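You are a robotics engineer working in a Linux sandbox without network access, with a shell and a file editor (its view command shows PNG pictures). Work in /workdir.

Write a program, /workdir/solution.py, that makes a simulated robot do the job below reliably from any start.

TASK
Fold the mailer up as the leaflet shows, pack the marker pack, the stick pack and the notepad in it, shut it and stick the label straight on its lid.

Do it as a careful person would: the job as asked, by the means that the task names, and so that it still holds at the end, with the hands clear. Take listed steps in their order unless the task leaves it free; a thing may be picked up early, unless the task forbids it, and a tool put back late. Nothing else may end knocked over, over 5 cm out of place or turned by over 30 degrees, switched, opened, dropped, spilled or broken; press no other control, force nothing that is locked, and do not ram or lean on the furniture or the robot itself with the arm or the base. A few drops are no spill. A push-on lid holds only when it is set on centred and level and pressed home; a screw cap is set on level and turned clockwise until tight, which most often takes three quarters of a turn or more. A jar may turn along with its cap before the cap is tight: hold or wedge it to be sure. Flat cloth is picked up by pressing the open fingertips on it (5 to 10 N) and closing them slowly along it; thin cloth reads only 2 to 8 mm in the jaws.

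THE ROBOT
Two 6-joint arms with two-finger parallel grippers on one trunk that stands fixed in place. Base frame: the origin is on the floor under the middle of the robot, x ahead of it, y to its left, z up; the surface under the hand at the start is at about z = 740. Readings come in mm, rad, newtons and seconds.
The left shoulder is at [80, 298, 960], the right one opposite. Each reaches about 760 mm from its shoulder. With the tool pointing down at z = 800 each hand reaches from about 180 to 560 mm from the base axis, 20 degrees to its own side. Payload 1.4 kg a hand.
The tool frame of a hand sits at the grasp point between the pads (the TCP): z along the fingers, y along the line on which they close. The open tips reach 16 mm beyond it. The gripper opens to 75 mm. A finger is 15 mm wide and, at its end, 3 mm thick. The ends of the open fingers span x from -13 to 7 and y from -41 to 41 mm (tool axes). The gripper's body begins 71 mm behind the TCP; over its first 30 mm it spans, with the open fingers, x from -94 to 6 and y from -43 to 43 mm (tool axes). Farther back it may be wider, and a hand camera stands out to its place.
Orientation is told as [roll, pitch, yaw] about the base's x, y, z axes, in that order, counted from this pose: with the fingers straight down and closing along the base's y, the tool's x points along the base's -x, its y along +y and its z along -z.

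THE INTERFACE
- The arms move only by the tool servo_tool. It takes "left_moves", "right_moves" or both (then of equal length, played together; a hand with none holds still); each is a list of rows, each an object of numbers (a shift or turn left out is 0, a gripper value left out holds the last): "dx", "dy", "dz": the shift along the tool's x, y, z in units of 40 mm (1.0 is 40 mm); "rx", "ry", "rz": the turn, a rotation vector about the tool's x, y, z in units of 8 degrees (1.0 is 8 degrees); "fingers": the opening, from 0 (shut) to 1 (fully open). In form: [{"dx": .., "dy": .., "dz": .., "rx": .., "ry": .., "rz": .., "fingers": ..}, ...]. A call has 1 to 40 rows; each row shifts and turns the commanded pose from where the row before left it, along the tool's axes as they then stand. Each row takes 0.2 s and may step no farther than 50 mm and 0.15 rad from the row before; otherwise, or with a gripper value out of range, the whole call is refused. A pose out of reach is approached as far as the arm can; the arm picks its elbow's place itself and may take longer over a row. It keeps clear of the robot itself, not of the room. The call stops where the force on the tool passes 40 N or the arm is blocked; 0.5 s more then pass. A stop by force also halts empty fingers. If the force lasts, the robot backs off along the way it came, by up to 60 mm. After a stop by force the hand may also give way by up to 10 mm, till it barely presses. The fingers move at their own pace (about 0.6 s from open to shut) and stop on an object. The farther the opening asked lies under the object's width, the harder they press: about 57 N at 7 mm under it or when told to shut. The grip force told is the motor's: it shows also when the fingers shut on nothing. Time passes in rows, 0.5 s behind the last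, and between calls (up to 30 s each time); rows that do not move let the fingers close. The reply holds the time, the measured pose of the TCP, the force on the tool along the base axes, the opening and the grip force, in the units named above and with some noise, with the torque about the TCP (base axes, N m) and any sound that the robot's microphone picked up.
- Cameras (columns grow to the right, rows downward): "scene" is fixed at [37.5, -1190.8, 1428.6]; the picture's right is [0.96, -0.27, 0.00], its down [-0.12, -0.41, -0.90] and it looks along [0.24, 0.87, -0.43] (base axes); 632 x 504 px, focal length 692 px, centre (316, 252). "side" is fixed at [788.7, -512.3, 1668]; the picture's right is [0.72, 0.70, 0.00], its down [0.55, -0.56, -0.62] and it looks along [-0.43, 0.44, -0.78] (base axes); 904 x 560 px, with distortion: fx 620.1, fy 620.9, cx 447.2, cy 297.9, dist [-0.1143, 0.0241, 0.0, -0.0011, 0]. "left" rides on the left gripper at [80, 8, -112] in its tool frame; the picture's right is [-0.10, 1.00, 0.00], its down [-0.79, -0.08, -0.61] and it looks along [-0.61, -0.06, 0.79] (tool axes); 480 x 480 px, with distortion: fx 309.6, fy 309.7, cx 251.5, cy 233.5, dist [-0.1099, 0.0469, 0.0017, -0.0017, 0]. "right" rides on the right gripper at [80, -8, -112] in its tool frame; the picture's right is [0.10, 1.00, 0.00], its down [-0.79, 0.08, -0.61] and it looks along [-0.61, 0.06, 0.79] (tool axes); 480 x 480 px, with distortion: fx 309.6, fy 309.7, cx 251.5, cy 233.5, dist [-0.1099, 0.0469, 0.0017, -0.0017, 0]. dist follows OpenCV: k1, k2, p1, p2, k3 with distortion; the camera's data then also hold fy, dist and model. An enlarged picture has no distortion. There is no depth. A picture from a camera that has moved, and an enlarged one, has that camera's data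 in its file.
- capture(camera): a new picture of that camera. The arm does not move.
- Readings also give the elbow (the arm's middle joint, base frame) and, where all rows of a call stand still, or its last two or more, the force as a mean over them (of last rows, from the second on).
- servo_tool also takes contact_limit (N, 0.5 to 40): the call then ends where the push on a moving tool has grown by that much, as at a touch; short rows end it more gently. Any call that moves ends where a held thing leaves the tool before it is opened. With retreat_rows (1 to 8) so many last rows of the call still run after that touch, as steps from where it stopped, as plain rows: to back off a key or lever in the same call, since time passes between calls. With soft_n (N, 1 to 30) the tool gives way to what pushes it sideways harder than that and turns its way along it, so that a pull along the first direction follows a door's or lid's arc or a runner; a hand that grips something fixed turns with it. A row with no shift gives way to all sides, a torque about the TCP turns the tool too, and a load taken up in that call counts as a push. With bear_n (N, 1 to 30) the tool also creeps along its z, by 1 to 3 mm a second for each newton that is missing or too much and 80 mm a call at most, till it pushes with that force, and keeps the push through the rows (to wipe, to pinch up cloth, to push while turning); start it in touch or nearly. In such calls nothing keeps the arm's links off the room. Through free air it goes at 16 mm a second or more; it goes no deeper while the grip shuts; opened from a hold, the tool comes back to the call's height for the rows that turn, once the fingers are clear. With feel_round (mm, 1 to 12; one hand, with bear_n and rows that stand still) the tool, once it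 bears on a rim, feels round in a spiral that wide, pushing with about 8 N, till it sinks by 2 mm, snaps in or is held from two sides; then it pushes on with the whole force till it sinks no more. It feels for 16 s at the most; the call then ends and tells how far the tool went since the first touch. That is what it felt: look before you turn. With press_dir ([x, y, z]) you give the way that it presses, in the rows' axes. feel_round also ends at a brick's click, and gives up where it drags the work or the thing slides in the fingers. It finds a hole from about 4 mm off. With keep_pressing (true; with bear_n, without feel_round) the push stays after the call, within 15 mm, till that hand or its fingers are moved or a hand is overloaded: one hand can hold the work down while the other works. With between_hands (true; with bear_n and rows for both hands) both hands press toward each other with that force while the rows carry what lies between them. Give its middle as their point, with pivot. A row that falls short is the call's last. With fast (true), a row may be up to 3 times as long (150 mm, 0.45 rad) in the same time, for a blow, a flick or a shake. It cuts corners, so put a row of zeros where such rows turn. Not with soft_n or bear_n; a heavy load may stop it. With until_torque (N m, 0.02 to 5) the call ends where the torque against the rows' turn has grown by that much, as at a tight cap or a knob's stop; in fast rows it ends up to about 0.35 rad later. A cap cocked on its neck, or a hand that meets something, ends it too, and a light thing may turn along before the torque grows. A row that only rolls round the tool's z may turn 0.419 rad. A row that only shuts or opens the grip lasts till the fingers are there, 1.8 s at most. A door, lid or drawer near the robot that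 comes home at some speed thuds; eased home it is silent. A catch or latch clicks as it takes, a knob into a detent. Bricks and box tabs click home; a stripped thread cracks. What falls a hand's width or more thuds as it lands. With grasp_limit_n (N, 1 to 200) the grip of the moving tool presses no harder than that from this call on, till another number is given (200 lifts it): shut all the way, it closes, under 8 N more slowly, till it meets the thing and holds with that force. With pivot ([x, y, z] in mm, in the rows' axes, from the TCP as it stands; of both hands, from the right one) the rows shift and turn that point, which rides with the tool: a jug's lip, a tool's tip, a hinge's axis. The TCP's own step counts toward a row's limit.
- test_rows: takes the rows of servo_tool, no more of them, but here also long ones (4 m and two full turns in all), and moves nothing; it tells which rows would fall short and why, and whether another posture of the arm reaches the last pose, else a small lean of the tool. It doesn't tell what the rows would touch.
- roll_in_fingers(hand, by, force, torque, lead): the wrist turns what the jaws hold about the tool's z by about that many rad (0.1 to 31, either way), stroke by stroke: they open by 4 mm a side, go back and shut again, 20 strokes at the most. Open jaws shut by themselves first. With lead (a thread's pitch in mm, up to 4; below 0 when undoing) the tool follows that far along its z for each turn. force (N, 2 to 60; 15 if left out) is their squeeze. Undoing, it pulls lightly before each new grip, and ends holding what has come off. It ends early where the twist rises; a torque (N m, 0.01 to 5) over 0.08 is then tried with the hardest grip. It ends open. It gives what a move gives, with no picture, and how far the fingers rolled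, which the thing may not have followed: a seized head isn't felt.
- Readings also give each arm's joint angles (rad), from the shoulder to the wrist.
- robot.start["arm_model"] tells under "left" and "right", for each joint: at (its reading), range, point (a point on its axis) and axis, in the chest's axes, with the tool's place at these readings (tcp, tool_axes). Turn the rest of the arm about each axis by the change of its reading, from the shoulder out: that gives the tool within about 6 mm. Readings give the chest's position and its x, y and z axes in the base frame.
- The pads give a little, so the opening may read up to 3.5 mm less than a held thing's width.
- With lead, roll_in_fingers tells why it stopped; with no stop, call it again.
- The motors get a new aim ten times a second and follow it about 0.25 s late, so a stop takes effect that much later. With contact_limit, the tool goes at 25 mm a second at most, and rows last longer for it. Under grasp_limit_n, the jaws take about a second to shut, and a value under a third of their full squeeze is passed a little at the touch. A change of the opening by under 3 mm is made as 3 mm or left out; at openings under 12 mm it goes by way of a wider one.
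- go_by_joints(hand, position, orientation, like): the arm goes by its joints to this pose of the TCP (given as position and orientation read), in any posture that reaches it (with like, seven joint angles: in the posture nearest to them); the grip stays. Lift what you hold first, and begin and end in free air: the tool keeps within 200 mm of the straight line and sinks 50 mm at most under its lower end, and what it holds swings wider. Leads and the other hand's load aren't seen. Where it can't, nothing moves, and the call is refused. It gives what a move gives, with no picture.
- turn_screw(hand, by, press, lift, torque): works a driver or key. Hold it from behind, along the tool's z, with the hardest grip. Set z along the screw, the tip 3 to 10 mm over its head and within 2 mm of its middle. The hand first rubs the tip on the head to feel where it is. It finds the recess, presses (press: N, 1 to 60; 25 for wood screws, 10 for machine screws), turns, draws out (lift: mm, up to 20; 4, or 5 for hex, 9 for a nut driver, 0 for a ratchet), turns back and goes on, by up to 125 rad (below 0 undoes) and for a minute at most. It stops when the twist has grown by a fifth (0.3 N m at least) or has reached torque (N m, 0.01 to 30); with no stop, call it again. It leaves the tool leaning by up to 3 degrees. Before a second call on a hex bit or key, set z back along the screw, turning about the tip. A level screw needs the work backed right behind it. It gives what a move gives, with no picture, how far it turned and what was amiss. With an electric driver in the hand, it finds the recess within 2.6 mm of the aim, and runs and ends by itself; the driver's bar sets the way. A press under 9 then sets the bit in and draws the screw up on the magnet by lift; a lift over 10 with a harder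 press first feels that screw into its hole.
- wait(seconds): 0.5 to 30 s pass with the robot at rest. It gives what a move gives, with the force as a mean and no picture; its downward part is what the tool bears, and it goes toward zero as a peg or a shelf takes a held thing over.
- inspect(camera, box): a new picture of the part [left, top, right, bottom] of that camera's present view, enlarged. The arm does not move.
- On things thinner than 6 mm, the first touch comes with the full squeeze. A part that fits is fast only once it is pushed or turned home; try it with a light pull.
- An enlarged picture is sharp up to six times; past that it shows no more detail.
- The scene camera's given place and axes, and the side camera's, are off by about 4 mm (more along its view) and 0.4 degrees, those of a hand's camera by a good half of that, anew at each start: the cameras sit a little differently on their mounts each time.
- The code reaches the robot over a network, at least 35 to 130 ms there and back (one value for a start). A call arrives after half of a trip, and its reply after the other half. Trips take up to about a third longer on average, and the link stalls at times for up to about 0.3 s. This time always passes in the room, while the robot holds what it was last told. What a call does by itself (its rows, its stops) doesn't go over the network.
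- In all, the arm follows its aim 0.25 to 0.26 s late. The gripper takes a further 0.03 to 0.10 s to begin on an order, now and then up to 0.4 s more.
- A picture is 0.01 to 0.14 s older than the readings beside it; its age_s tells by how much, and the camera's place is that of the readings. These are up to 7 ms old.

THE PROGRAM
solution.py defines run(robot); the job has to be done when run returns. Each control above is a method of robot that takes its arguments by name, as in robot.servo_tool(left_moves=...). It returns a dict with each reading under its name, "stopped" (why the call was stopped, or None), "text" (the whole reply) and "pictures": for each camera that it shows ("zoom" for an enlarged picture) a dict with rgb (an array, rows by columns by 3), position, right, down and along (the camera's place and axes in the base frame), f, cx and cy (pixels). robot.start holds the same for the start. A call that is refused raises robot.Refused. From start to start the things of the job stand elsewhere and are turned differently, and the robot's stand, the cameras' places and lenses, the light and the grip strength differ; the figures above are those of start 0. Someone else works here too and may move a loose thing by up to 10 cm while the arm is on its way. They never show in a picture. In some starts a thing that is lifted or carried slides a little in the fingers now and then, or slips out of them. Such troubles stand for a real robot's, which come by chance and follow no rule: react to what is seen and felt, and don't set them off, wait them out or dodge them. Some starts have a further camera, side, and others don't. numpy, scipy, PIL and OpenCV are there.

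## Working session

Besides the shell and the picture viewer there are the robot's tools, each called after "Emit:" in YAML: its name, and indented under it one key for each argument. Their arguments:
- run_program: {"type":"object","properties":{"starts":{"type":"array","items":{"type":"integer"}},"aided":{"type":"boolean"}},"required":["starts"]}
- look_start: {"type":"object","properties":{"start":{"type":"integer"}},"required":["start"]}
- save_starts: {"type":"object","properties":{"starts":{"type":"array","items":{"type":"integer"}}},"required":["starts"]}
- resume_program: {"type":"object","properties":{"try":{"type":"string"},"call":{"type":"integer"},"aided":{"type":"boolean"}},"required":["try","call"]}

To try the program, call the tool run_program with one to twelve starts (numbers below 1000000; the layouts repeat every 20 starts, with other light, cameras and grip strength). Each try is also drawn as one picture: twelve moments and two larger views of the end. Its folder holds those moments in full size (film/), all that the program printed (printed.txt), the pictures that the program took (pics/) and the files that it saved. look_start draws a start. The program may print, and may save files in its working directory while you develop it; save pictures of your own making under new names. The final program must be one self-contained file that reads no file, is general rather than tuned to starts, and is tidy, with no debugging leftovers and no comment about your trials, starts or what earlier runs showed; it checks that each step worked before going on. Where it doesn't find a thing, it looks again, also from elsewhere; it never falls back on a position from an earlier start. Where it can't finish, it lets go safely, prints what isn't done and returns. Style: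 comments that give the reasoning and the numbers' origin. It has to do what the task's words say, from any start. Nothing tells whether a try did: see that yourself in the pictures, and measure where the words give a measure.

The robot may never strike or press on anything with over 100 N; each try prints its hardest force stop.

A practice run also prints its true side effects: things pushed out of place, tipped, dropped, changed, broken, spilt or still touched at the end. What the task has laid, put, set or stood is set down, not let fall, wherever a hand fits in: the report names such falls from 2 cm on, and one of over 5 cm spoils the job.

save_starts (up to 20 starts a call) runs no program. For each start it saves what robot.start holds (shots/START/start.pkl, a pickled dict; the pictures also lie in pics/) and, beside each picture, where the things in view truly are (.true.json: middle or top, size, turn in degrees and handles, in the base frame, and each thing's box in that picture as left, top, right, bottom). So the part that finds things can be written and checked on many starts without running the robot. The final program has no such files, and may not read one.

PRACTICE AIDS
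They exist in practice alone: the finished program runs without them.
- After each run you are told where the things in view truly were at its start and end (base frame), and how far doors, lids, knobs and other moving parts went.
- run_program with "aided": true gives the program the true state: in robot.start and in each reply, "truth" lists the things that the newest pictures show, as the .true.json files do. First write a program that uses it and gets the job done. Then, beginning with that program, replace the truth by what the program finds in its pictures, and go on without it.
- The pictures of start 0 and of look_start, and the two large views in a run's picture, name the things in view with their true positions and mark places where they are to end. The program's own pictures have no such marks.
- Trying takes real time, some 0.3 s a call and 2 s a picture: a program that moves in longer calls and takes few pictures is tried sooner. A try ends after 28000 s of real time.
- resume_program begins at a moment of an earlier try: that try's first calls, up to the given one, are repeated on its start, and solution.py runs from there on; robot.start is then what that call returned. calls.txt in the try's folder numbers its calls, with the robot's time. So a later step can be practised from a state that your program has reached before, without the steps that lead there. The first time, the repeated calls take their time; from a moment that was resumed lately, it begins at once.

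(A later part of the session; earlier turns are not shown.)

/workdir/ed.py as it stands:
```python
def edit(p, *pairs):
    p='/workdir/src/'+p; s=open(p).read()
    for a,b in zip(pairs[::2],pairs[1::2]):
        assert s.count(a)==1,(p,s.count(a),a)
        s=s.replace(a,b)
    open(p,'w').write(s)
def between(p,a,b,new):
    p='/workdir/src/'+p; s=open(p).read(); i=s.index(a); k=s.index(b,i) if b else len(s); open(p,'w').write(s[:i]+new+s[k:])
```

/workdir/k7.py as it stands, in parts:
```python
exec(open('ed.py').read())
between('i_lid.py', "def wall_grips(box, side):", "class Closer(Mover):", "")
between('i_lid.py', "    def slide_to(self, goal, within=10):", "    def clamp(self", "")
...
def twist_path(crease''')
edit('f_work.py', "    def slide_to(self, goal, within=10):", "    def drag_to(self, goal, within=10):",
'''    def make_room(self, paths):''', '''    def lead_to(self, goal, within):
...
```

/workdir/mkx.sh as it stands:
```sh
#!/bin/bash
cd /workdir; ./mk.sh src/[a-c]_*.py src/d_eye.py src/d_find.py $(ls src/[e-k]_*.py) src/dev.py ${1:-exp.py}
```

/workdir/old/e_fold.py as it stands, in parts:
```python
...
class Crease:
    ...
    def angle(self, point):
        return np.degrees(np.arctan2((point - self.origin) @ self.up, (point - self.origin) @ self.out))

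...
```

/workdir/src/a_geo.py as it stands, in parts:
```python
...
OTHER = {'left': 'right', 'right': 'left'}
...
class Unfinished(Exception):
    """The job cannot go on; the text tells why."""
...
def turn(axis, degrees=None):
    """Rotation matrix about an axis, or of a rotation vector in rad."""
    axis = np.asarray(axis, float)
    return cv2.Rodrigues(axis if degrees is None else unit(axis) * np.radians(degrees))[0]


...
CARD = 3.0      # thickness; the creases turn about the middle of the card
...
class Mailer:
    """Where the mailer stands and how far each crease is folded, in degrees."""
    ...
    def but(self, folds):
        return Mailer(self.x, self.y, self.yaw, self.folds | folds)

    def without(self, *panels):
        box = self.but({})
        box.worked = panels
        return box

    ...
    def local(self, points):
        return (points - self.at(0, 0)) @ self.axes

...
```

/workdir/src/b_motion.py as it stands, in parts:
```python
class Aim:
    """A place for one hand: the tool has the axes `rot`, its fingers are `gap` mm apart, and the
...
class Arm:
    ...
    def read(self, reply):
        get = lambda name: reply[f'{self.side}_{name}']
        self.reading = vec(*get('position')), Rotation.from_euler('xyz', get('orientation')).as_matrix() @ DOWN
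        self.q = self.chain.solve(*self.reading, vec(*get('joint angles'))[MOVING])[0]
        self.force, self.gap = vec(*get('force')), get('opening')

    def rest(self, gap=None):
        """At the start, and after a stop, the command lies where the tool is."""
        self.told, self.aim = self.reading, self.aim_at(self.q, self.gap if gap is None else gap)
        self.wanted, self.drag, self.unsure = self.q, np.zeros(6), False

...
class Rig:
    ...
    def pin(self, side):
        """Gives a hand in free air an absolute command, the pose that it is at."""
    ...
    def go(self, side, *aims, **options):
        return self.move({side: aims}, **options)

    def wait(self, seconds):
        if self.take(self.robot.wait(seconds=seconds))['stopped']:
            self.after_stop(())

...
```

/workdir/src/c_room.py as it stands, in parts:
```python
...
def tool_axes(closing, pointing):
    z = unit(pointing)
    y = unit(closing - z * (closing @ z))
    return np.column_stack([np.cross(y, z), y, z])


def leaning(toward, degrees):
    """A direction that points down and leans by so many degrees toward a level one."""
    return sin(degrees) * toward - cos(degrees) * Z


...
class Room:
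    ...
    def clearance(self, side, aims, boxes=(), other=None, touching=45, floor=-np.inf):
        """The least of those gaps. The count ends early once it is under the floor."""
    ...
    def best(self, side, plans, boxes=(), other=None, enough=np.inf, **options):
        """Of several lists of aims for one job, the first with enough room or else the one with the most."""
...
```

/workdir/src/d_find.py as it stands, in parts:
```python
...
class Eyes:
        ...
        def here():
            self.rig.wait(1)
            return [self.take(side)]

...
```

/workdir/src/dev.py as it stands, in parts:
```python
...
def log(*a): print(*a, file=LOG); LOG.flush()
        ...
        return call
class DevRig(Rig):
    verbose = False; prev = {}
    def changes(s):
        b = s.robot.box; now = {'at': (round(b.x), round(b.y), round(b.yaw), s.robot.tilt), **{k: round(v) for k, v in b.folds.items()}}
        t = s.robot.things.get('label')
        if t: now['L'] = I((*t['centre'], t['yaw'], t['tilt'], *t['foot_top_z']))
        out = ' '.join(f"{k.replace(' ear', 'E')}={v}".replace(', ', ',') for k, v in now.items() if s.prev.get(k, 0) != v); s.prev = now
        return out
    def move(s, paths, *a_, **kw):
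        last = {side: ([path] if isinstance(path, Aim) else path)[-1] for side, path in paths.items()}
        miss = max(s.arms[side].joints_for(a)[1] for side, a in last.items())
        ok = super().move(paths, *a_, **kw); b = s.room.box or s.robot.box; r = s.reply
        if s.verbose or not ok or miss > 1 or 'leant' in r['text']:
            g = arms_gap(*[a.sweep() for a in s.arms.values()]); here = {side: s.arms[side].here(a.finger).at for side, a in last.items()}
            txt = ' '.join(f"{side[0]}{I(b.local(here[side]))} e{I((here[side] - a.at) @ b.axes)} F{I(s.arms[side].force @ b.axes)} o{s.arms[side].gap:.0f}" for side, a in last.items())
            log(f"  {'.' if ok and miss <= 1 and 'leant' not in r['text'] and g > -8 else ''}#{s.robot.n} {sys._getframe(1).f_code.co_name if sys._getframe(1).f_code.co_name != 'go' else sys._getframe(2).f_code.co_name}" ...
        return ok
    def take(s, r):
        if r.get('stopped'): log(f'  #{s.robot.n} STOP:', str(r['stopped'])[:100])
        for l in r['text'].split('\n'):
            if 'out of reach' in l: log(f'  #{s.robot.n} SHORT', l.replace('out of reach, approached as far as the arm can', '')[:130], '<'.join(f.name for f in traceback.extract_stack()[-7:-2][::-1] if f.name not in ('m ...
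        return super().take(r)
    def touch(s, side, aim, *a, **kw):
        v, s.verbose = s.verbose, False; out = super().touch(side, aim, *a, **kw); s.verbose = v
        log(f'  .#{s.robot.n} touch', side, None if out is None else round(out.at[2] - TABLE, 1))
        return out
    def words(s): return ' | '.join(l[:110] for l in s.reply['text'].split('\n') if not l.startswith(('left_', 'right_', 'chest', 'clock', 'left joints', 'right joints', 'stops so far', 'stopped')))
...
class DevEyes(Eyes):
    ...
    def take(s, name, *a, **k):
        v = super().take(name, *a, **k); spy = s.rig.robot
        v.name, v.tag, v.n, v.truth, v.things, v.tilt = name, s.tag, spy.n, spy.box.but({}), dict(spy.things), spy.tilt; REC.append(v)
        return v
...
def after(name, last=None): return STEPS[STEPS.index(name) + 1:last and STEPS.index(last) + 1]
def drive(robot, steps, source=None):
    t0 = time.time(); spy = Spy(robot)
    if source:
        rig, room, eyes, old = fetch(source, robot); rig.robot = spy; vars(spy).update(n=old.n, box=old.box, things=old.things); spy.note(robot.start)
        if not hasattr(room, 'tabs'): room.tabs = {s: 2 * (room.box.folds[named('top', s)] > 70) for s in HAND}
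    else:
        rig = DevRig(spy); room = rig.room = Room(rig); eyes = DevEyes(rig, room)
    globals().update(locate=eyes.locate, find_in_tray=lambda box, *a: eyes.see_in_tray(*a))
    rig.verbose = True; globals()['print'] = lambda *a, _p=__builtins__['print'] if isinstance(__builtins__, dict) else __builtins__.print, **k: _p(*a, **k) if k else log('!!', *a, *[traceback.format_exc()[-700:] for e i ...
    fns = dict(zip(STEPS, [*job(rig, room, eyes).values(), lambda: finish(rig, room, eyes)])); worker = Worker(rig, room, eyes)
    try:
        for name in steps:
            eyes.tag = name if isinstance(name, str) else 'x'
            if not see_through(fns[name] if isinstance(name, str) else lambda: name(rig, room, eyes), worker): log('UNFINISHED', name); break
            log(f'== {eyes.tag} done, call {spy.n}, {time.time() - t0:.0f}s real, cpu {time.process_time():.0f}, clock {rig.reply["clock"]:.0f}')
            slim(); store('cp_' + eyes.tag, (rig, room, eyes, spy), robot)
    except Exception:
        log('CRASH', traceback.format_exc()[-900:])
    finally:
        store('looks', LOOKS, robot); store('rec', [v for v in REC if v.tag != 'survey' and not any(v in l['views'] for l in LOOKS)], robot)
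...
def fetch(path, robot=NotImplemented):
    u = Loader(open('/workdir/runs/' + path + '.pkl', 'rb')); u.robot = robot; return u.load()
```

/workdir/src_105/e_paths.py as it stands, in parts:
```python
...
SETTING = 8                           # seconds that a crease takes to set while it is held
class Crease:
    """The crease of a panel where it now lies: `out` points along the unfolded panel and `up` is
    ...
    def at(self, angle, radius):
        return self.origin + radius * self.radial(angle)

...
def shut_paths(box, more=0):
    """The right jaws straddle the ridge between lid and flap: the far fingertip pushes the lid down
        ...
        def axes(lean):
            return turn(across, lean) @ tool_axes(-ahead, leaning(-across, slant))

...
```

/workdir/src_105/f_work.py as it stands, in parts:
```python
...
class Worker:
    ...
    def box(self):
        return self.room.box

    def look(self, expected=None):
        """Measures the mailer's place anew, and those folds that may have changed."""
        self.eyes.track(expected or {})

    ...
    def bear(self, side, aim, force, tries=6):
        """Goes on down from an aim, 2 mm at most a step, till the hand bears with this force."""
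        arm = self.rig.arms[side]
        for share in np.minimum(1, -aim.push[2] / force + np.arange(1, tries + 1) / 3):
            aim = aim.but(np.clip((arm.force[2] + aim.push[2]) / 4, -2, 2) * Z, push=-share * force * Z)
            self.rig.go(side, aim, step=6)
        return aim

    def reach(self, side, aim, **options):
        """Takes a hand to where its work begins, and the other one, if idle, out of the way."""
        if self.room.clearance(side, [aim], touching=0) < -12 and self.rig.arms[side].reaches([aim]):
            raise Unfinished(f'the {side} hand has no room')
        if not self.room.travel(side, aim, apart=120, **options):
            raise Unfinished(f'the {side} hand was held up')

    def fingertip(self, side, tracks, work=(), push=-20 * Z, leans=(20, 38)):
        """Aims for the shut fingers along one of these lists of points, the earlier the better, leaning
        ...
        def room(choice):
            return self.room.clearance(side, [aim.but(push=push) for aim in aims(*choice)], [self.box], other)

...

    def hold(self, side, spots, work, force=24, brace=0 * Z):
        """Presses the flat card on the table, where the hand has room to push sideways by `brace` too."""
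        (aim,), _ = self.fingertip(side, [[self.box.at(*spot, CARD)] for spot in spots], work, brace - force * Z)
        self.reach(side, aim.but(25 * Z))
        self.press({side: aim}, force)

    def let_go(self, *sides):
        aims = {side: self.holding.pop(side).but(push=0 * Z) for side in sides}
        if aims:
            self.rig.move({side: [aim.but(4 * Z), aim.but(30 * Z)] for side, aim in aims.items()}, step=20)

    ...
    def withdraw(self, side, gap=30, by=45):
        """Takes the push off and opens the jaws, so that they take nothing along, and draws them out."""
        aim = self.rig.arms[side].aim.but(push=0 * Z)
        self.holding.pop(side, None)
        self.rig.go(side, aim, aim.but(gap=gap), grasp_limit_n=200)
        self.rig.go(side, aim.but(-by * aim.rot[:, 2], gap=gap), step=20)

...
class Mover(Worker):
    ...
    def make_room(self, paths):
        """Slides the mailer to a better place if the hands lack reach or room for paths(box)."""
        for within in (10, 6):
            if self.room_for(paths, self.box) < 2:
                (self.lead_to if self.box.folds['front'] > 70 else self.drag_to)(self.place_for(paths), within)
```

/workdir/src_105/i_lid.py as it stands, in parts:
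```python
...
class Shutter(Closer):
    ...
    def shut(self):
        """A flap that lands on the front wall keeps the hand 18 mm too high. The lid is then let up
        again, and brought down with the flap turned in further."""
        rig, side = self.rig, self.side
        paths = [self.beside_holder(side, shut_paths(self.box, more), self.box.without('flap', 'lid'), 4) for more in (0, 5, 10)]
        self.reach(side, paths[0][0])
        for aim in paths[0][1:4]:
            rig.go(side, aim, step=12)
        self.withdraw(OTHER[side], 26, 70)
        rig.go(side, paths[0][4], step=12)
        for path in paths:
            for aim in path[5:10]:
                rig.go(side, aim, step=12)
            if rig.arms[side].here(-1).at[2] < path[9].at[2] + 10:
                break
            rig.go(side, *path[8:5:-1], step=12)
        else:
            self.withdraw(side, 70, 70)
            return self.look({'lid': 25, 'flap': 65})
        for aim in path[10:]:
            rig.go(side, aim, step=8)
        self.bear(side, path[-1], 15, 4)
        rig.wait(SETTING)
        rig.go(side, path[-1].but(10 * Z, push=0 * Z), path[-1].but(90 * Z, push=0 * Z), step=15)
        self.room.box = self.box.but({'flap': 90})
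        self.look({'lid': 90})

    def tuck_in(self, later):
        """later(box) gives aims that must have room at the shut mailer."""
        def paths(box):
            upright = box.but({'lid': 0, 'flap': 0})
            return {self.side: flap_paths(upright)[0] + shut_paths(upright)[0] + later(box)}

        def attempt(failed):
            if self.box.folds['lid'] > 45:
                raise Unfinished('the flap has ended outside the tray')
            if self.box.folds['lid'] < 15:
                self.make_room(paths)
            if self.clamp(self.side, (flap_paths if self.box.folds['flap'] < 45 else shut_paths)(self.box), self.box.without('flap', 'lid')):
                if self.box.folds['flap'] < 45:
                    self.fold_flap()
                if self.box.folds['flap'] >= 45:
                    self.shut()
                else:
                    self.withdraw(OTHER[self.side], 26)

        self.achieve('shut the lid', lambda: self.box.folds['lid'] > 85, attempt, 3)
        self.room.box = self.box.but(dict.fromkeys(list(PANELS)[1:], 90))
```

View /workdir/v/a.png

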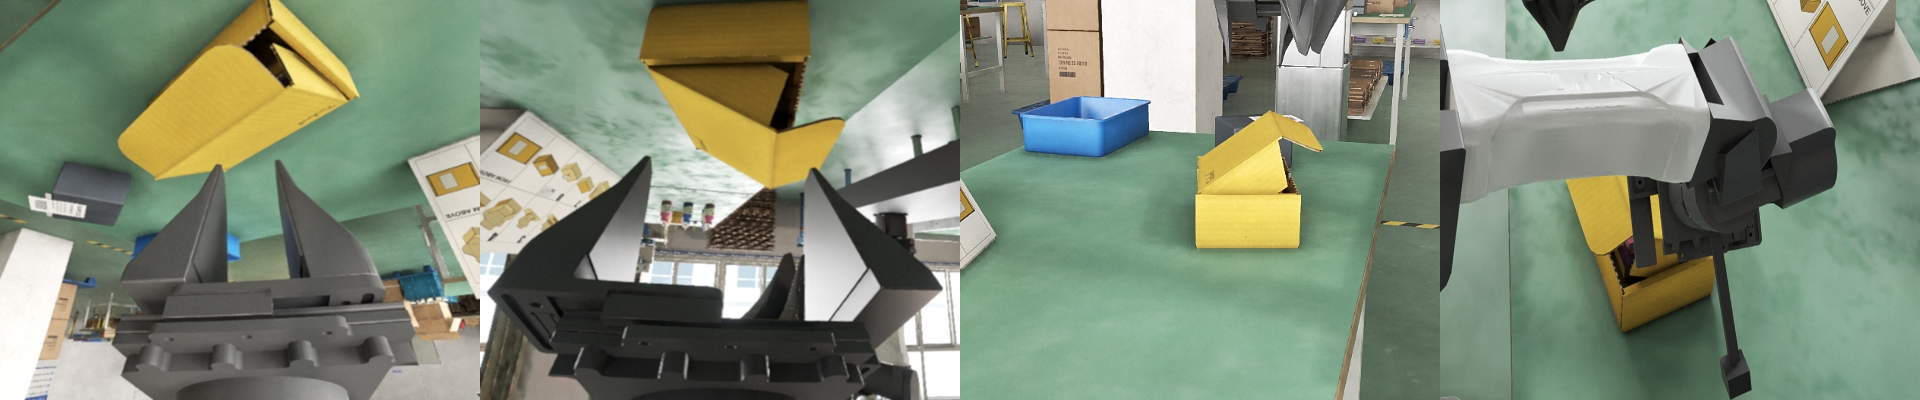

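```bash
cd /workdir; grep -n "\.hold(" src/*.py; cat >> src/e_paths.py <<'EOF'


def flap_edge(box, x=0):
    return Crease(box, 'flap', x).at(box.folds['flap'], 59)


def reopen_paths(box):
    """The near pad of the right jaws pushes the flap's edge up and back. That force has far more leverage
    on the lid's hinge than on the flap's, so it raises the lid, which then springs forward by 13 degrees."""
    (across, ahead, _), plans = box.axes.T, []
    for slant, x in ((42, 20), (30, 20), (42, 50)):
        path = []
        for lid in np.linspace(box.folds['lid'], -14, 6):
            then = box.but({'lid': lid})
            rot = turn(across, 18 + lid / 3) @ tool_axes(-ahead, leaning(-across, slant))
            path.append(Aim(flap_edge(then, x) + 22 * rot[:, 2], rot, 75, 1, -1.5 * rot[:, 1], box=then.without('flap', 'lid')))
        before = path[0].but(12 * path[0].rot[:, 1], push=0 * Z)
        plans.append([before.but(-50 * before.rot[:, 2]), before, *path])
    return plans
EOF
python3 - <<'EOF'
exec(open('ed.py').read())
edit('i_lid.py', """        for aim in path[10:]:
            rig.go(side, aim, step=8)
        self.bear(side, path[-1], 15, 4)
        rig.wait(SETTING)
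        rig.go(side, path[-1].but(10 * Z, push=0 * Z), path[-1].but(90 * Z, push=0 * Z), step=15)
        self.room.box = self.box.but({'flap': 90})
        self.look({'lid': 90})
""", """        self.press_home(path[10:])

    def press_home(self, path):
        rig, side = self.rig, self.side
        for aim in path:
            rig.go(side, aim, step=8)
        self.bear(side, path[-1], 15, 4)
        rig.wait(SETTING)
        rig.go(side, path[-1].but(10 * Z, push=0 * Z), path[-1].but(90 * Z, push=0 * Z), step=15)
        self.room.box = self.box.but({'flap': 90})
        self.look({'lid': 90})

    def reopen(self):
        \"\"\"The front wall now lies under the flap, so the left hand bears on top of its side wall.\"\"\"
        rig, side = self.rig, self.side
        path, _ = self.room.best(side, reopen_paths(self.box), enough=10)
        self.hold(OTHER[side], [(-100, y, 68) for y in (-30, -45, -10)], path, 12)
        self.reach(side, path[0])
        rig.go(side, *path[1:], step=12)
        rig.wait(4)
        back = path[-3].but(15 * path[-3].rot[:, 1], push=0 * Z)
        rig.go(side, path[-2], back, back.but(-50 * back.rot[:, 2]), step=15)
        self.room.box = self.box.but({'lid': 0})
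        self.let_go(OTHER[side])
        self.look({'lid': 0, 'flap': self.box.folds['flap']})
""", """            if self.box.folds['lid'] > 45:
                raise Unfinished('the flap has ended outside the tray')
            if self.box.folds['lid'] < 15:
                self.make_room(paths)
""", """            if self.box.folds['lid'] > 20:
                self.look({'lid': self.box.folds['lid'], 'flap': min(self.box.folds['flap'], 60)})
                if self.box.folds['lid'] > 62 and self.box.local(flap_edge(self.box))[1] > -70:      # the flap is inside
                    path = shut_paths(self.box)[0][-2:]
                    self.reach(self.side, path[0].but(40 * Z, push=0 * Z))
                    return self.press_home(path)
                self.reopen()
            self.make_room(paths)
""", "> 85, attempt, 3)", "> 85, attempt)")
EOF
grep -n "hold(" -B3 -A3 src/h_tray.py | cut -c1-170
```

```text
src/h_tray.py:47:            self.hold('right', [(10, 25), (25, 25)], path + folding(self.box), 30, (10 + failed) * -self.box.axes[:, 1])
src/h_tray.py:74:            self.hold(OTHER[side], [(-60 * sign, 30), (-140 * sign, 0)], path, 18)
src/h_tray.py:91:            self.hold(OTHER[side], [(-50 * sign, 45), (-140 * sign, 30)], peeling(self.box) + back_ear_path(self.box, sign))
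src/h_tray.py:115:            self.hold(OTHER[side], [(-30 * sign, 0)], peeling(self.box) + lift_path(self.box, sign))
src/h_tray.py:202:                self.hold(HAND[-sign], [(-20 * sign, 0)], roll_path(self.box, sign), 18)
44-        def attempt(failed):
45-            self.make_room(lambda box: {'left': peeling(box) + folding(box)})
46-            path = peeling(self.box, 15 + failed)
47:            self.hold('right', [(10, 25), (25, 25)], path + folding(self.box), 30, (10 + failed) * -self.box.axes[:, 1])
48-            if self.box.folds['front'] < 6:
49-                self.peel('left', path, Crease(self.box, 'front', 0), (4, 8, 0, -4))
50-                self.look({'front': 12})
--
71-            self.make_room(lambda box: {side: twisting(box, (20, 150))})
72-            start = self.box.folds[name]
73-            path = [aim for aim in twisting(self.box, range(int(max(start, 0)), 161, 10)) if rig.arms[side].reaches([aim])]
74:            self.hold(OTHER[side], [(-60 * sign, 30), (-140 * sign, 0)], path, 18)
75-            if self.pinch(side, path[0].but(at=twisting(self.box, [start])[0].at), 70 if start < 50 else 40, 25):
76-                rig.go(side, *path, step=20)
77-                rig.wait(SETTING)
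--
88-
89-        def attempt(failed):
90-            self.make_room(lambda box: {side: peeling(box) + back_ear_path(box, sign)})
91:            self.hold(OTHER[side], [(-50 * sign, 45), (-140 * sign, 30)], peeling(self.box) + back_ear_path(self.box, sign))
92-            if self.box.folds[name] < 6:
93-                self.peel(side, peeling(self.box, 6 + 1.5 * failed), Crease(self.box, name, 90))
94-                self.look({name: 12})
--
112-
113-        def attempt(failed):
114-            self.make_room(lambda box: {side: peeling(box) + lift_path(box, sign)})
115:            self.hold(OTHER[side], [(-30 * sign, 0)], peeling(self.box) + lift_path(self.box, sign))
116-            if lifted() < 12:
117-                self.peel(side, peeling(self.box, 9 + 1.5 * failed), Crease(self.box, names[1], 0), seconds=6)
118-                self.look(dict(zip(names, (0, 8, 18))))
--
199-        def attempt(failed):
200-            if HAND[-sign] not in self.holding:
201-                self.make_room(lambda box: {HAND[sign]: roll_path(box, sign)[:5]})
202:                self.hold(HAND[-sign], [(-20 * sign, 0)], roll_path(self.box, sign), 18)
203-            self.roll(sign)
204-            if not locked():
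205-                self.look(dict(zip(names, (60, 15, 60))) | {'back': self.box.folds['back']})
```

```bash
cd /workdir; python3 - <<'EOF'
exec(open('ed.py').read())
edit('f_work.py', """    def hold(self, side, spots, work, force=24, brace=0 * Z):
        \"\"\"Presses the flat card on the table, where the hand has room to push sideways by `brace` too.\"\"\"
        (aim,), _ = self.fingertip(side, [[self.box.at(*spot, CARD)] for spot in spots], work, brace - force * Z)
""", """    def hold(self, side, spots, work, force=24, brace=0 * Z, height=CARD):
        \"\"\"Presses the mailer on the table, where the hand has room to push sideways by `brace` too.\"\"\"
        (aim,), _ = self.fingertip(side, [[self.box.at(*spot, height)] for spot in spots], work, brace - force * Z)
""")
edit('i_lid.py', "[(-100, y, 68) for y in (-30, -45, -10)], path, 12)", "[(-100, y) for y in (-30, -45, -10)], path, 12, height=68)")
EOF
cat > exp.py <<'EOF'
def run(robot):
    def fix(rig, room, eyes):
        rig.take(robot.start); room.holding.clear()
        for side, arm in rig.arms.items():
            arm.rest(); rig.pin(side)
        room.box = Mailer(450, 20, -74, room.box.folds | {'lid': 56, 'flap': 90}); rig.robot.n = 835
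    drive(robot, [fix, *after('w+')], '106_start122/cp_w+')
EOF
./mkx.sh
```

```text
built
```

Emit:
resume_program:
  try: "106_start122"
  call: 835
  aided: true

```text
start 122: the program ran to its end; ended at 4369 s after 1471 calls; force stops 1, the hardest at 40 N; side effects: none; picture: runs/111_start122/film.png
truly, at the start (base frame, mm): mailer middle [383.0, 50.0, 741.0], turned -91.0 degrees; marker pack middle [549.0, 373.0, 750.0], turned 176.0 degrees; mailer inside top [387.0, 50.0, 743.0], turned -91.0 degrees; stick pack middle [503.0, 534.0, 750.0], turned -147.0 degrees; notepad middle [352.0, 505.0, 749.0], turned 48.0 degrees; label middle [478.0, -359.0, 815.0], turned -59.0 degrees; label feeder middle [513.0, -338.0, 777.0], turned -59.0 degrees; mailer left front ear middle [290.0, 180.0, 741.0], turned to -0.0 degrees (shut 90.0, open 0.0); mailer left inner wall middle [386.0, 257.0, 741.0], turned to 0.0 degrees (shut 90.0, open 0.0); mailer left wall top middle [385.0, 221.0, 741.0], turned to 0.0 degrees (shut 90.0, open 0.0); mailer right inner wall middle [380.0, -158.0, 741.0], turned to 0.0 degrees (shut 90.0, open 0.0); mailer left outer wall middle [385.0, 186.0, 741.0], turned to 0.0 degrees (shut 90.0, open 0.0); mailer right wall top middle [380.0, -122.0, 741.0], turned to 0.0 degrees (shut 90.0, open 0.0); mailer left back ear middle [480.0, 177.0, 741.0], turned to 0.0 degrees (shut 90.0, open 0.0); mailer front wall middle [287.0, 51.0, 741.0], turned to 0.0 degrees (shut 90.0, open 0.0); mailer right front ear middle [286.0, -78.0, 741.0], turned to -0.0 degrees (shut 90.0, open 0.0)
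truly, at the end (base frame, mm): mailer middle [457.0, 17.0, 741.0], turned -76.0 degrees; marker pack middle [492.0, 51.0, 753.0], turned 104.0 degrees; mailer inside top [461.0, 18.0, 743.0], turned -76.0 degrees; stick pack middle [420.0, -5.0, 753.0], turned 104.0 degrees; notepad middle [425.0, -6.0, 773.0], turned -76.0 degrees; label middle [478.0, -359.0, 815.0], turned -59.0 degrees; label feeder middle [513.0, -338.0, 777.0], turned -59.0 degrees; mailer left wall top middle [433.0, 114.0, 807.0], turned to 86.8 degrees (shut 90.0, open 0.0); mailer left lid wing middle [431.0, 104.0, 818.0], turned to 94.0 degrees (shut 90.0, open 0.0); mailer left outer wall middle [432.0, 118.0, 774.0], turned to 89.6 degrees (shut 90.0, open 0.0); mailer left inner wall middle [434.0, 111.0, 775.0], turned to 92.6 degrees (shut 90.0, open 0.0); mailer right lid wing middle [474.0, -72.0, 818.0], turned to 93.2 degrees (shut 90.0, open 0.0); mailer right wall top middle [481.0, -80.0, 807.0], turned to 89.9 degrees (shut 90.0, open 0.0); mailer tuck flap middle [387.0, 0.0, 860.0], turned to 50.1 degrees (shut 90.0, open 0.0); mailer right outer wall middle [482.0, -84.0, 774.0], turned to 89.6 degrees (shut 90.0, open 0.0); mailer lid middle [466.0, 19.0, 838.0], turned to 58.3 degrees (shut 90.0, open 0.0)
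truly, parts that move: mailer left front ear turns from 90 (shut) to 0 (open) degrees: -0 at the start, -0 to 90.6 on the way, 89.6 at the end; mailer left inner wall turns from 90 (shut) to 0 (open) degrees: 0 at the start, 0 to 93.4 on the way, 92.6 at the end; mailer left wall top turns from 90 (shut) to 0 (open) degrees: 0 at the start, 0 to 89.1 on the way, 86.8 at the end; mailer right inner wall turns from 90 (shut) to 0 (open) degrees: 0 at the start, 0 to 89.5 on the way, 89.5 at the end; mailer left outer wall turns from 90 (shut) to 0 (open) degrees: 0 at the start, 0 to 90.5 on the way, 89.6 at the end; mailer right wall top turns from 90 (shut) to 0 (open) degrees: 0 at the start, 0 to 94.2 on the way, 89.9 at the end; mailer left back ear turns from 90 (shut) to 0 (open) degrees: 0 at the start, 0 to 89.6 on the way, 89.6 at the end; mailer front wall turns from 90 (shut) to 0 (open) degrees: 0 at the start, 0 to 91.2 on the way, 90.9 at the end
```

```bash
cd /workdir; sed '/shut done/q' runs/111_start122/log.txt | cut -c1-150 | head -80;  grep -E "LABEL|STOP|SHORT|!!|NOT FOUND|UNFIN|CRASH|HANDS|leant" runs/111_start122/log.txt | cut -c1-200
```

```text
== x done, call 835, 1s real, cpu 1, clock 1523
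  .#836 travel l(-150,16,215) e(-1,-2,0) F(-1,-4,-2) o26    > at=(450,20,-74,0) front=91 back=91 lid=55 flap=55 top+=92 wing+=94
  .#839 travel r(111,-155,215) e(0,-1,0) F(1,1,2) o75    > 
 #843 look4 [450,20,-74] e(0,0)-0.4 sh0.92 lid=55+1 flap=55-1
  .#844 travel l(-101,-32,92) e(-1,-2,-1) F(0,3,-1) o0    > 
  .#845 press l(-99,-32,68) e(1,-2,3) F(-1,-1,6) o0    > at=(451,18,-74,0)
  .#846 press l(-101,-31,66) e(-1,-1,-2) F(-2,-1,10) o0    > at=(451,17,-74,0)
  .#847 press l(-101,-31,65) e(-1,-1,-2) F(-1,-2,12) o0    > 
  .#848 travel r(38,-120,122) e(-1,-3,-1) F(0,1,2) o75    > 
  #849 reopen r(13,23,195) e(8,-37,-22) F(0,7,1) o75  IK38  > back=89 lid=-4 flap=48
  .#851 reopen r(38,-43,222) e(-1,1,-1) F(0,1,-2) o75    > back=90 lid=21 flap=62
  .#852 let_go l(-101,-28,96) e(-1,2,-1) F(0,2,-2) o0    > lid=20
  .#853 travel l(-75,-55,318) e(-2,-1,0) F(-4,-3,-4) o0    > 
  .#856 travel r(113,-86,273) e(1,-3,-2) F(-1,2,0) o75    > 
 #860 look4 [451,17,-74] e(0,2)-0.5 sh0.93 lid=20+1 flap=62-0
  .#861 travel l(-342,-72,189) e(2,2,-1) F(0,-1,0) o0    > 
  .#862 travel r(88,-64,82) e(1,1,-2) F(0,-3,2) o26    > 
  .#863 pinch r(53,-62,65) e(-9,3,18) F(2,-2,12) o26    > at=(452,40,-75,0)
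  .#864 pinch r(50,-59,66) e(-12,6,19) F(5,0,10) o2    > at=(452,42,-76,0) lid=19 top+=93
  .#866 lead_to r(50,-60,65) e(-11,7,19) F(5,2,14) o2    > front=90 top+=92
  .#867 withdraw r(50,-61,65) e(-12,4,18) F(2,-2,12) o26    > at=(456,45,-74,0)
  .#868 withdraw r(85,-64,87) e(-3,0,3) F(0,0,-2) o26    > at=(455,40,-73,0)
  .#869 travel l(-73,-85,172) e(0,1,1) F(-4,-1,-2) o0    > 
  .#872 travel r(78,-81,172) e(-2,0,0) F(1,-4,0) o26    > 
 #876 look4 [455,40,-73] e(0,2)-0.1 sh0.94 
  .#877 travel r(306,-271,190) e(0,-3,0) F(2,3,0) o26    > 
  .#878 travel l(-90,-66,83) e(-2,-2,-1) F(-1,-1,2) o26    > at=(457,42,-74,0) lid=17 flap=82
  .#879 pinch l(-62,-63,46) e(0,2,0) F(-3,-1,1) o26    > lid=16 flap=69
  .#880 pinch l(-60,-62,47) e(2,3,1) F(1,2,3) o3    > at=(459,44,-73,0)
  .#882 lead_to l(-61,-66,47) e(0,2,0) F(-3,1,5) o3    > at=(456,45,-72,0)
  .#883 withdraw l(-63,-63,46) e(-1,2,-1) F(-1,-1,2) o26    > 
  .#884 withdraw l(-88,-64,83) e(0,0,0) F(2,2,-2) o26    > 
  .#885 travel l(-74,-85,172) e(1,0,1) F(0,-1,-1) o26    > lid=15 flap=68
  .#888 travel r(75,-79,172) e(-2,3,1) F(1,-3,-1) o26    > 
 #892 look4 [456,45,-72] e(0,2)-0.2 sh0.93 
  .#893 travel r(305,-277,190) e(-1,-3,0) F(0,3,0) o26    > 
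  .#894 travel l(-50,-64,90) e(2,1,0) F(-2,-4,0) o26    > at=(457,45,-72,0) lid=13 flap=70
  .#895 pinch l(-39,-67,47) e(1,-3,0) F(0,0,2) o26    > flap=69
  .#896 pinch l(-37,-65,46) e(3,-1,-1) F(-3,-2,2) o3    > 
  .#898 lead_to l(-27,-97,46) e(2,-1,-1) F(-1,0,2) o3    > at=(430,22,-75,0)
  .#899 withdraw l(-38,-65,46) e(2,-1,-1) F(0,0,2) o26    > 
  .#900 withdraw l(-50,-65,90) e(2,0,0) F(1,0,-2) o26    > 
  .#901 travel l(-156,-48,127) e(-2,-3,-1) F(0,-1,1) o26    > lid=12 flap=67
  .#904 travel r(-53,-101,172) e(2,-2,1) F(3,-3,-1) o26    > 
 #908 look4 [430,22,-75] e(1,2)+0.2 sh0.87 
  .#909 travel r(300,-232,190) e(-2,-3,0) F(-1,-3,-2) o26    > 
  .#910 travel l(-87,-63,84) e(1,2,0) F(-2,-3,0) o26    > 
  .#911 pinch l(-63,-65,46) e(-1,0,0) F(-3,-2,1) o26    > 
  .#912 pinch l(-60,-62,47) e(2,2,0) F(-3,-3,2) o3    > at=(434,24,-74,0)
  .#914 bear l(-61,-61,47) e(1,3,0) F(-2,-3,1) o3    > 
  .#915 bear l(-62,-62,46) e(0,3,-1) F(-1,0,14) o3    > 
  .#916 bear l(-62,-61,46) e(0,3,-2) F(2,2,4) o3    > 
  .#917 travel r(78,-56,234) e(-1,-1,-1) F(1,-5,-1) o26    > 
 #921 look3 [434,24,-74] e(0,1)-0.2 sh0.91 lid=12-0
  .#922 travel r(21,32,232) e(1,-1,-2) F(0,0,2) o45    > 
  .#923 shut r(19,36,205) e(-1,-4,1) F(1,-6,2) o45    > lid=20 flap=72
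  .#924 shut r(11,48,202) e(-9,4,16) F(0,-3,10) o44    > back=89 lid=21
  .#925 shut r(7,42,194) e(-13,22,38) F(7,-3,23) o44    > front=89 back=85 lid=28 flap=67
  .#926 withdraw l(-66,-68,45) e(-5,0,-3) F(-3,-2,-6) o26    > at=(438,28,-75,3) lid=37 flap=59 inner-=91
  .#927 withdraw l(-100,-71,105) e(1,-3,0) F(0,-1,-2) o26    > at=(432,38,-89,0) back=91 lid=39 flap=-10 top-=88
  .#928 shut r(18,32,150) e(-2,6,4) F(-1,-4,2) o50    > at=(430,31,-96,0) lid=42 flap=-11
  .#929 shut r(21,30,127) e(1,0,-6) F(-1,8,0) o57    > at=(425,28,-99,0) lid=34 flap=12
  .#930 shut r(19,11,124) e(-1,-5,1) F(0,2,2) o57    > at=(422,-1,-116,0) front=90 lid=72 flap=-19
  .#931 shut r(22,-8,102) e(2,-13,-11) F(1,3,0) o57    > at=(420,-7,-118,0) lid=84 flap=4
  .#932 shut r(20,-6,98) e(0,-4,-3) F(1,2,2) o57    > at=(424,-4,-119,0) lid=88 flap=5
  .#933 shut r(20,-8,89) e(0,-4,-5) F(1,-1,6) o57    > flap=6
  .#934 press_home r(22,-11,81) e(2,-4,-4) F(0,-2,3) o75    > at=(407,-9,-118,0) flap=5
  .#935 press_home r(21,-19,71) e(1,-9,3) F(7,1,19) o75    > at=(401,-12,-118,0) front=89 flap=1
  .#936 bear r(22,-19,71) e(2,-9,1) F(5,2,15) o75    > 
  .#937 bear r(25,-20,69) e(5,-10,-2) F(3,2,17) o75    > 
  .#938 bear r(25,-20,69) e(5,-10,-3) F(3,3,17) o75    > 
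  .#939 bear r(25,-20,69) e(5,-10,-4) F(3,2,18) o75    > 
  .#941 press_home r(18,-12,159) e(-2,-2,1) F(0,0,-2) o75    > at=(401,-11,-118,0) lid=73 flap=13
  .#942 travel l(-150,60,161) e(-1,2,0) F(0,-4,-1) o26    > at=(406,-11,-121,0) lid=56 flap=15
  .#945 travel r(-57,-100,203) e(1,-4,-1) F(-2,3,1) o75    > 
 #949 look4 [406,-11,-121] e(-1,2)-0.5 sh0.78 lid=56+1 flap=15+75
  .#950 travel r(128,58,214) e(0,3,0) F(-2,3,0) o75    > 
 #954 look3 [406,-11,-121] e(-2,1)-0.6 sh0.85 lid=56+1 flap=15-1
  .#955 travel l(-101,-29,92) e(-1,1,-1) F(-2,3,-2) o0    > 
  .#956 press l(-99,-31,68) e(1,-1,3) F(-1,-2,6) o0    > 
  #1167 STOP: stopped in row 3 (left hand): the force on the tool passed its limit at 40 N (the readings are from 
!! Broke off: could not shut the lid
  #1501 STOP: stopped in row 11 (right hand): the arm was blocked (hand on something outside); the commanded pose 
  #1609 STOP: stopped in row 11 (right hand): the arm was blocked (hand on something outside); the commanded pose 
!! Broke off: could not shut the lid
  #1864 STOP: stopped in row 11 (right hand): the arm was blocked (hand on something outside); the commanded pose 
!! Broke off: could not shut the lid
UNFINISHED shut
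```

```bash
cd /workdir; python3 - <<'EOF'
exec(open('ed.py').read())
s=open('src/e_paths.py').read()
s=s[:s.index('def reopen_paths')]+'''def reopen_paths(box):
    """The near pad of the right jaws pushes the flap's edge up and back. That force has far more leverage
    on the lid's hinge than on the flap's, so it raises the lid. A crease keeps 0.59 of the way that
    it is held bent, so the lid has to go past upright by 0.7 of its present angle."""
    (across, ahead, _), plans = box.axes.T, []
    for share, (slant, lean, x) in itertools.product((1, 0.5, 0), ((42, 42, 20), (30, 42, 20), (30, 56, 20), (42, 56, 40))):
        rot, path = turn(across, lean) @ tool_axes(-ahead, leaning(-across, slant)), []
        for lid in np.linspace(box.folds['lid'], -share * min(0.7 * box.folds['lid'] + 5, 40), 7):
            then = box.but({'lid': lid})
            path.append(Aim(flap_edge(then, x) + 22 * rot[:, 2], rot, 75, 1, -1.5 * rot[:, 1], box=then.without('flap', 'lid')))
        before = path[0].but(12 * rot[:, 1], push=0 * Z)
        plans.append([before.but(-50 * rot[:, 2]), before, *path])
    return plans
'''
open('src/e_paths.py','w').write(s)
edit('i_lid.py', """        rig.wait(4)
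        back = path[-3].but(15 * path[-3].rot[:, 1], push=0 * Z)
        rig.go(side, path[-2], back, back.but(-50 * back.rot[:, 2]), step=15)
""", """        rig.wait(SETTING)
        back = path[-4].but(push=0 * Z)
        rig.go(side, path[-2], path[-3], back, back.but(-70 * back.rot[:, 2]), step=15)
""", "reopen_paths(self.box), enough=10)", "reopen_paths(self.box), enough=0)",
"""            if self.box.folds['lid'] > 20:
""", """            if self.box.folds['lid'] > 9:
""", """                self.reopen()
            self.make_room(paths)
""", """                self.reopen()
                if self.box.folds['lid'] > 9:
                    return
            self.make_room(paths)
""", """        self.withdraw(OTHER[side], 26, 70)
        rig.go(side, paths[0][4], step=12)
""", """        if too_high(paths[0][3], 18):
            self.withdraw(side, 46, 70)
            self.withdraw(OTHER[side], 26, 70)
            return self.look({'lid': 10, 'flap': 65})
        self.withdraw(OTHER[side], 26, 70)
        rig.go(side, paths[0][4], step=12)
""", """            if rig.arms[side].here(-1).at[2] < path[9].at[2] + 10:
""", """            if not too_high(path[9], 10):
""", """        self.reach(side, paths[0][0])
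""", """        too_high = lambda aim, by: rig.arms[side].here(-1).at[2] > aim.at[2] + by
        self.reach(side, paths[0][0])
""", "> 85, attempt)", "> 85, attempt, 5)")
EOF
cat > k9.py <<'EOF'
from vis import *
rig, room, eyes, spy = fetch('106_start122/cp_w+')
for pose in ((450,20,-74),(420,20,-76),(470,0,-80),(435,60,-90)):
  for lid in (55,30,12):
    box = Mailer(*pose, room.box.folds | {'lid': lid, 'flap': 55})
    print(pose, lid, [round(room.clearance('right', p)) if room.clearance('right', p) > -999 else '-' for p in reopen_paths(box)])
EOF
export OMP_NUM_THREADS=1 OPENBLAS_NUM_THREADS=1; ./mkx.sh; python3 k9.py
```

```text
built
(450, 20, -74) 55 ['-', '-', 60, 44, 66, 71, 68, 55, 66, 71, 68, 63]
(450, 20, -74) 30 [68, 75, 68, 52, 74, 79, 74, 59, 77, 82, 78, 63]
(450, 20, -74) 12 [73, 78, 74, 58, 75, 80, 76, 61, 77, 82, 77, 62]
(420, 20, -76) 55 [61, 68, 53, 44, 66, 71, 53, 55, 66, 71, 53, 57]
(420, 20, -76) 30 [68, 75, 68, 52, 74, 79, 74, 59, 77, 82, 78, 63]
(420, 20, -76) 12 [73, 78, 74, 58, 75, 80, 76, 61, 77, 82, 77, 62]
(470, 0, -80) 55 [61, '-', 60, 44, 66, 71, 68, 55, 66, 71, 68, 63]
(470, 0, -80) 30 [68, 75, 68, 52, 74, 79, 74, 59, 77, 82, 78, 63]
(470, 0, -80) 12 [73, 78, 74, 58, 75, 80, 76, 61, 77, 82, 77, 62]
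(435, 60, -90) 55 [61, 68, 59, 37, 66, 71, 59, 37, 66, 71, 59, 37]
(435, 60, -90) 30 [68, 75, 68, 52, 74, 79, 74, 59, 77, 82, 78, 63]
(435, 60, -90) 12 [73, 78, 74, 58, 75, 80, 76, 61, 77, 82, 77, 62]
```

```bash
cd /workdir; python3 - <<'EOF'
exec(open('ed.py').read())
edit('dev.py', "    def take(s, r):\n", "    limit = 1e9\n    def take(s, r):\n        if s.robot.n > s.limit: raise Enough\n", "class DevRig(Rig):", "class Enough(BaseException): pass\nclass DevRig(Rig):", "    except Exception:\n        log('CRASH'", "    except Enough: log('ENOUGH')\n    except Exception:\n        log('CRASH'")
EOF
sed -i "s/rig.robot.n = 835/rig.robot.n = 835; rig.limit = 1000/; s/\*after('w+')/'shut'/" exp.py; ./mkx.sh
```

```text
built
```

Emit:
resume_program:
  try: "106_start122"
  call: 835
  aided: true

```text
start 122: the program ran to its end; ended at 1849 s after 171 calls; force stops 0; side effects: none; picture: runs/112_start122/film.png
truly, at the start (base frame, mm): mailer middle [383.0, 50.0, 741.0], turned -91.0 degrees; marker pack middle [549.0, 373.0, 750.0], turned 176.0 degrees; mailer inside top [387.0, 50.0, 743.0], turned -91.0 degrees; stick pack middle [503.0, 534.0, 750.0], turned -147.0 degrees; notepad middle [352.0, 505.0, 749.0], turned 48.0 degrees; label middle [478.0, -359.0, 815.0], turned -59.0 degrees; label feeder middle [513.0, -338.0, 777.0], turned -59.0 degrees; mailer left front ear middle [290.0, 180.0, 741.0], turned to -0.0 degrees (shut 90.0, open 0.0); mailer left inner wall middle [386.0, 257.0, 741.0], turned to 0.0 degrees (shut 90.0, open 0.0); mailer left wall top middle [385.0, 221.0, 741.0], turned to 0.0 degrees (shut 90.0, open 0.0); mailer right inner wall middle [380.0, -158.0, 741.0], turned to 0.0 degrees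 (shut 90.0, open 0.0); mailer left outer wall middle [385.0, 186.0, 741.0], turned to 0.0 degrees (shut 90.0, open 0.0); mailer right wall top middle [380.0, -122.0, 741.0], turned to 0.0 degrees (shut 90.0, open 0.0); mailer left back ear middle [480.0, 177.0, 741.0], turned to 0.0 degrees (shut 90.0, open 0.0); mailer front wall middle [287.0, 51.0, 741.0], turned to 0.0 degrees (shut 90.0, open 0.0); mailer right front ear middle [286.0, -78.0, 741.0], turned to -0.0 degrees (shut 90.0, open 0.0)
truly, at the end (base frame, mm): mailer middle [432.0, 19.0, 741.0], turned -77.0 degrees; marker pack middle [466.0, 23.0, 753.0], turned 103.0 degrees; mailer inside top [436.0, 20.0, 743.0], turned -77.0 degrees; stick pack middle [410.0, 11.0, 753.0], turned 103.0 degrees; notepad middle [421.0, 19.0, 773.0], turned -78.0 degrees; label middle [478.0, -359.0, 815.0], turned -59.0 degrees; mailer left lid wing middle [456.0, 118.0, 872.0], turned to 93.7 degrees (shut 90.0, open 0.0); mailer left wall top middle [409.0, 116.0, 807.0], turned to 88.5 degrees (shut 90.0, open 0.0); mailer left back ear middle [443.0, 125.0, 773.0], turned to 89.7 degrees (shut 90.0, open 0.0); mailer left outer wall middle [408.0, 120.0, 774.0], turned to 89.6 degrees (shut 90.0, open 0.0); mailer left inner wall middle [410.0, 113.0, 775.0], turned to 90.8 degrees (shut 90.0, open 0.0); mailer lid middle [500.0, 35.0, 869.0], turned to -4.5 degrees (shut 90.0, open 0.0); mailer tuck flap middle [484.0, 31.0, 950.0], turned to 54.5 degrees (shut 90.0, open 0.0); mailer back wall middle [495.0, 34.0, 774.0], turned to 89.4 degrees (shut 90.0, open 0.0); mailer front wall middle [370.0, 4.0, 774.0], turned to 89.7 degrees (shut 90.0, open 0.0); mailer right lid wing middle [498.0, -58.0, 872.0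], turned to 94.2 degrees (shut 90.0, open 0.0)
truly, parts that move: mailer left front ear turns from 90 (shut) to 0 (open) degrees: -0 at the start, -0 to 89.6 on the way, 89.6 at the end; mailer left inner wall turns from 90 (shut) to 0 (open) degrees: 0 at the start, 0 to 90.8 on the way, 90.8 at the end; mailer left wall top turns from 90 (shut) to 0 (open) degrees: 0 at the start, 0 to 89 on the way, 88.5 at the end; mailer right inner wall turns from 90 (shut) to 0 (open) degrees: 0 at the start, 0 to 87.3 on the way, 87.3 at the end; mailer left outer wall turns from 90 (shut) to 0 (open) degrees: 0 at the start, 0 to 90.4 on the way, 89.6 at the end; mailer right wall top turns from 90 (shut) to 0 (open) degrees: 0 at the start, 0 to 92.5 on the way, 92 at the end; mailer left back ear turns from 90 (shut) to 0 (open) degrees: 0 at the start, 0 to 89.7 on the way, 89.7 at the end; mailer front wall turns from 90 (shut) to 0 (open) degrees: 0 at the start, 0 to 91.2 on the way, 89.7 at the end
```

```bash
cd /workdir; grep -v travel runs/112_start122/log.txt | cut -c1-130 | head -60
```

```text
== x done, call 835, 1s real, cpu 0, clock 1523
 #843 look4 [450,20,-74] e(0,0)-0.4 sh0.92 lid=55+1 flap=55-1
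  .#845 press l(-99,-32,68) e(1,-2,3) F(-3,-1,6) o0    > at=(451,18,-74,0)
  .#846 press l(-101,-32,66) e(-1,-2,-2) F(-1,0,10) o0    > 
  .#847 press l(-102,-32,65) e(-2,-2,-2) F(-1,-3,13) o0    > 
  .#849 reopen r(8,147,213) e(-1,1,4) F(1,-8,0) o75    > back=88 lid=-39 flap=41
  .#851 reopen r(43,-40,241) e(-1,0,0) F(-2,3,0) o75    > back=89 lid=-5 flap=54
  .#852 let_go l(-101,-28,96) e(-1,2,-1) F(0,0,-2) o0    > 
 #860 look4 [451,18,-74] e(1,1)-0.4 sh0.89 lid=-5-1 flap=54-0
  .#863 pinch l(-62,-64,48) e(0,1,1) F(-2,-1,2) o26    > 
  .#864 pinch l(-60,-62,48) e(2,3,1) F(-2,-2,0) o3    > at=(455,20,-73,0) front=90 back=90 lid=-4
  .#866 lead_to l(-73,-81,47) e(-1,3,0) F(-2,1,7) o3    > at=(433,26,-75,0)
  .#867 withdraw l(-63,-62,45) e(-1,3,-1) F(-1,-1,1) o26    > at=(433,25,-75,0)
  .#868 withdraw l(-88,-66,83) e(0,-2,0) F(3,2,-2) o26    > flap=55
 #876 look4 [433,25,-75] e(0,2)+0.3 sh0.84 
  .#879 pinch l(-63,-63,47) e(-1,1,0) F(-2,-1,3) o26    > 
  .#880 pinch l(-60,-62,47) e(2,3,0) F(-2,-2,0) o3    > at=(437,27,-74,0)
  .#882 bear l(-61,-62,47) e(1,3,0) F(1,2,8) o3    > 
  .#883 bear l(-62,-62,47) e(0,3,-1) F(2,2,4) o3    > 
  .#884 bear l(-63,-62,45) e(-1,3,-1) F(-1,-1,17) o3    > 
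 #889 look3 [437,27,-74] e(-1,2)-0.1 sh0.92 lid=-4-1
  .#891 shut r(21,77,204) e(1,-4,-1) F(0,1,2) o46    > lid=-2 flap=72
  #892 shut r(23,71,176) e(3,-9,-11) F(-2,5,0) o46  IK2  > lid=13 flap=70
  .#893 shut r(4,59,202) e(-16,22,38) F(7,-1,24) o46    > back=87 lid=30 flap=57
  .#894 withdraw r(-2,61,223) e(-22,24,60) F(12,-4,36) o46    > front=89 back=85 lid=35 flap=52
  .#895 withdraw r(63,34,219) e(-4,2,4) F(0,-4,0) o46    > back=90 lid=10 flap=62
  .#896 withdraw l(-61,-66,46) e(1,2,-1) F(-1,-1,0) o26    > lid=6
  .#897 withdraw l(-100,-66,105) e(1,2,1) F(0,-1,-1) o26    > 
 #905 look4 [437,27,-74] e(0,1)-0.1 sh0.90 lid=6-0 flap=64-0
  .#908 pinch l(-46,-64,47) e(0,0,0) F(-3,-2,2) o26    > 
  .#909 pinch l(-44,-62,48) e(2,2,1) F(0,0,0) o3    > at=(440,29,-74,0) front=90 inner-=91
  .#911 lead_to l(-45,-72,47) e(-1,0,1) F(-3,-1,9) o3    > at=(430,25,-75,0)
  .#912 withdraw l(-46,-65,46) e(0,-1,0) F(-1,0,2) o26    > 
  .#913 withdraw l(-79,-64,77) e(1,0,0) F(1,3,-1) o26    > 
 #921 look4 [430,25,-75] e(1,2)-0.1 sh0.91 
  .#924 pinch l(-47,-64,46) e(-1,1,-1) F(-3,-1,2) o26    > 
  .#925 pinch l(-44,-62,47) e(2,3,0) F(-3,-3,1) o3    > at=(435,27,-75,0) lid=5
  .#927 bear l(-45,-62,46) e(1,3,-1) F(1,2,6) o3    > 
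  .#928 bear l(-46,-61,46) e(0,3,-1) F(2,1,1) o3    > 
  .#929 bear l(-47,-62,44) e(-1,3,-1) F(-4,-2,19) o3    > at=(435,27,-74,0)
 #934 look3 [435,27,-74] e(0,2)-0.6 sh0.89 lid=5-0
  .#936 shut r(20,56,205) e(0,-3,-1) F(0,-8,0) o46    > lid=13 flap=77
  .#937 shut r(19,54,187) e(-1,-7,-2) F(0,-8,1) o46    > flap=104
  .#938 shut r(17,29,162) e(-3,-4,0) F(1,4,2) o46    > lid=21 flap=112
  .#939 withdraw l(-46,-67,45) e(-1,2,-1) F(-1,0,0) o26    > 
  .#940 withdraw l(-98,-68,93) e(0,0,0) F(1,2,-1) o26    > 
  .#941 shut r(19,32,151) e(-1,-1,1) F(0,-6,0) o49    > at=(436,27,-74,0) lid=15 flap=109
  .#942 shut r(20,25,136) e(0,-4,2) F(0,-3,3) o58    > lid=26 flap=105
  .#943 shut r(21,7,121) e(1,-9,-2) F(1,1,3) o56    > at=(428,20,-76,0) lid=74 flap=69
  .#944 shut r(24,-8,100) e(4,-13,-12) F(0,-1,-1) o57    > at=(428,19,-78,0) lid=83 flap=68
  .#945 shut r(25,-16,87) e(5,-15,-14) F(1,2,0) o57    > at=(446,29,-77,0) lid=80 flap=73
  .#946 shut r(25,-13,83) e(5,-9,-11) F(0,-3,2) o57    > at=(455,33,-76,0) lid=81 flap=69
  .#947 press_home r(25,-12,77) e(5,-5,-8) F(1,-3,3) o75    > at=(456,33,-76,0) lid=84 flap=66
  .#948 press_home r(23,-16,71) e(3,-6,3) F(6,-6,20) o75    > at=(455,33,-77,0) front=91 lid=87 flap=45
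  .#949 bear r(25,-16,70) e(5,-6,0) F(4,-3,16) o75    > flap=43
  .#950 bear r(25,-18,69) e(5,-8,-2) F(6,-2,20) o75    > flap=42
  .#951 bear r(25,-18,69) e(5,-8,-3) F(4,-2,17) o75    > flap=41
  .#952 bear r(25,-18,69) e(5,-8,-4) F(2,-3,17) o75    > flap=40
  .#954 press_home r(21,-13,157) e(1,-3,-1) F(0,0,-2) o75    > lid=55 flap=55
 #962 look4 [455,33,-77] e(-1,0)+0.5 sh0.77 lid=55+2 flap=55+35
```

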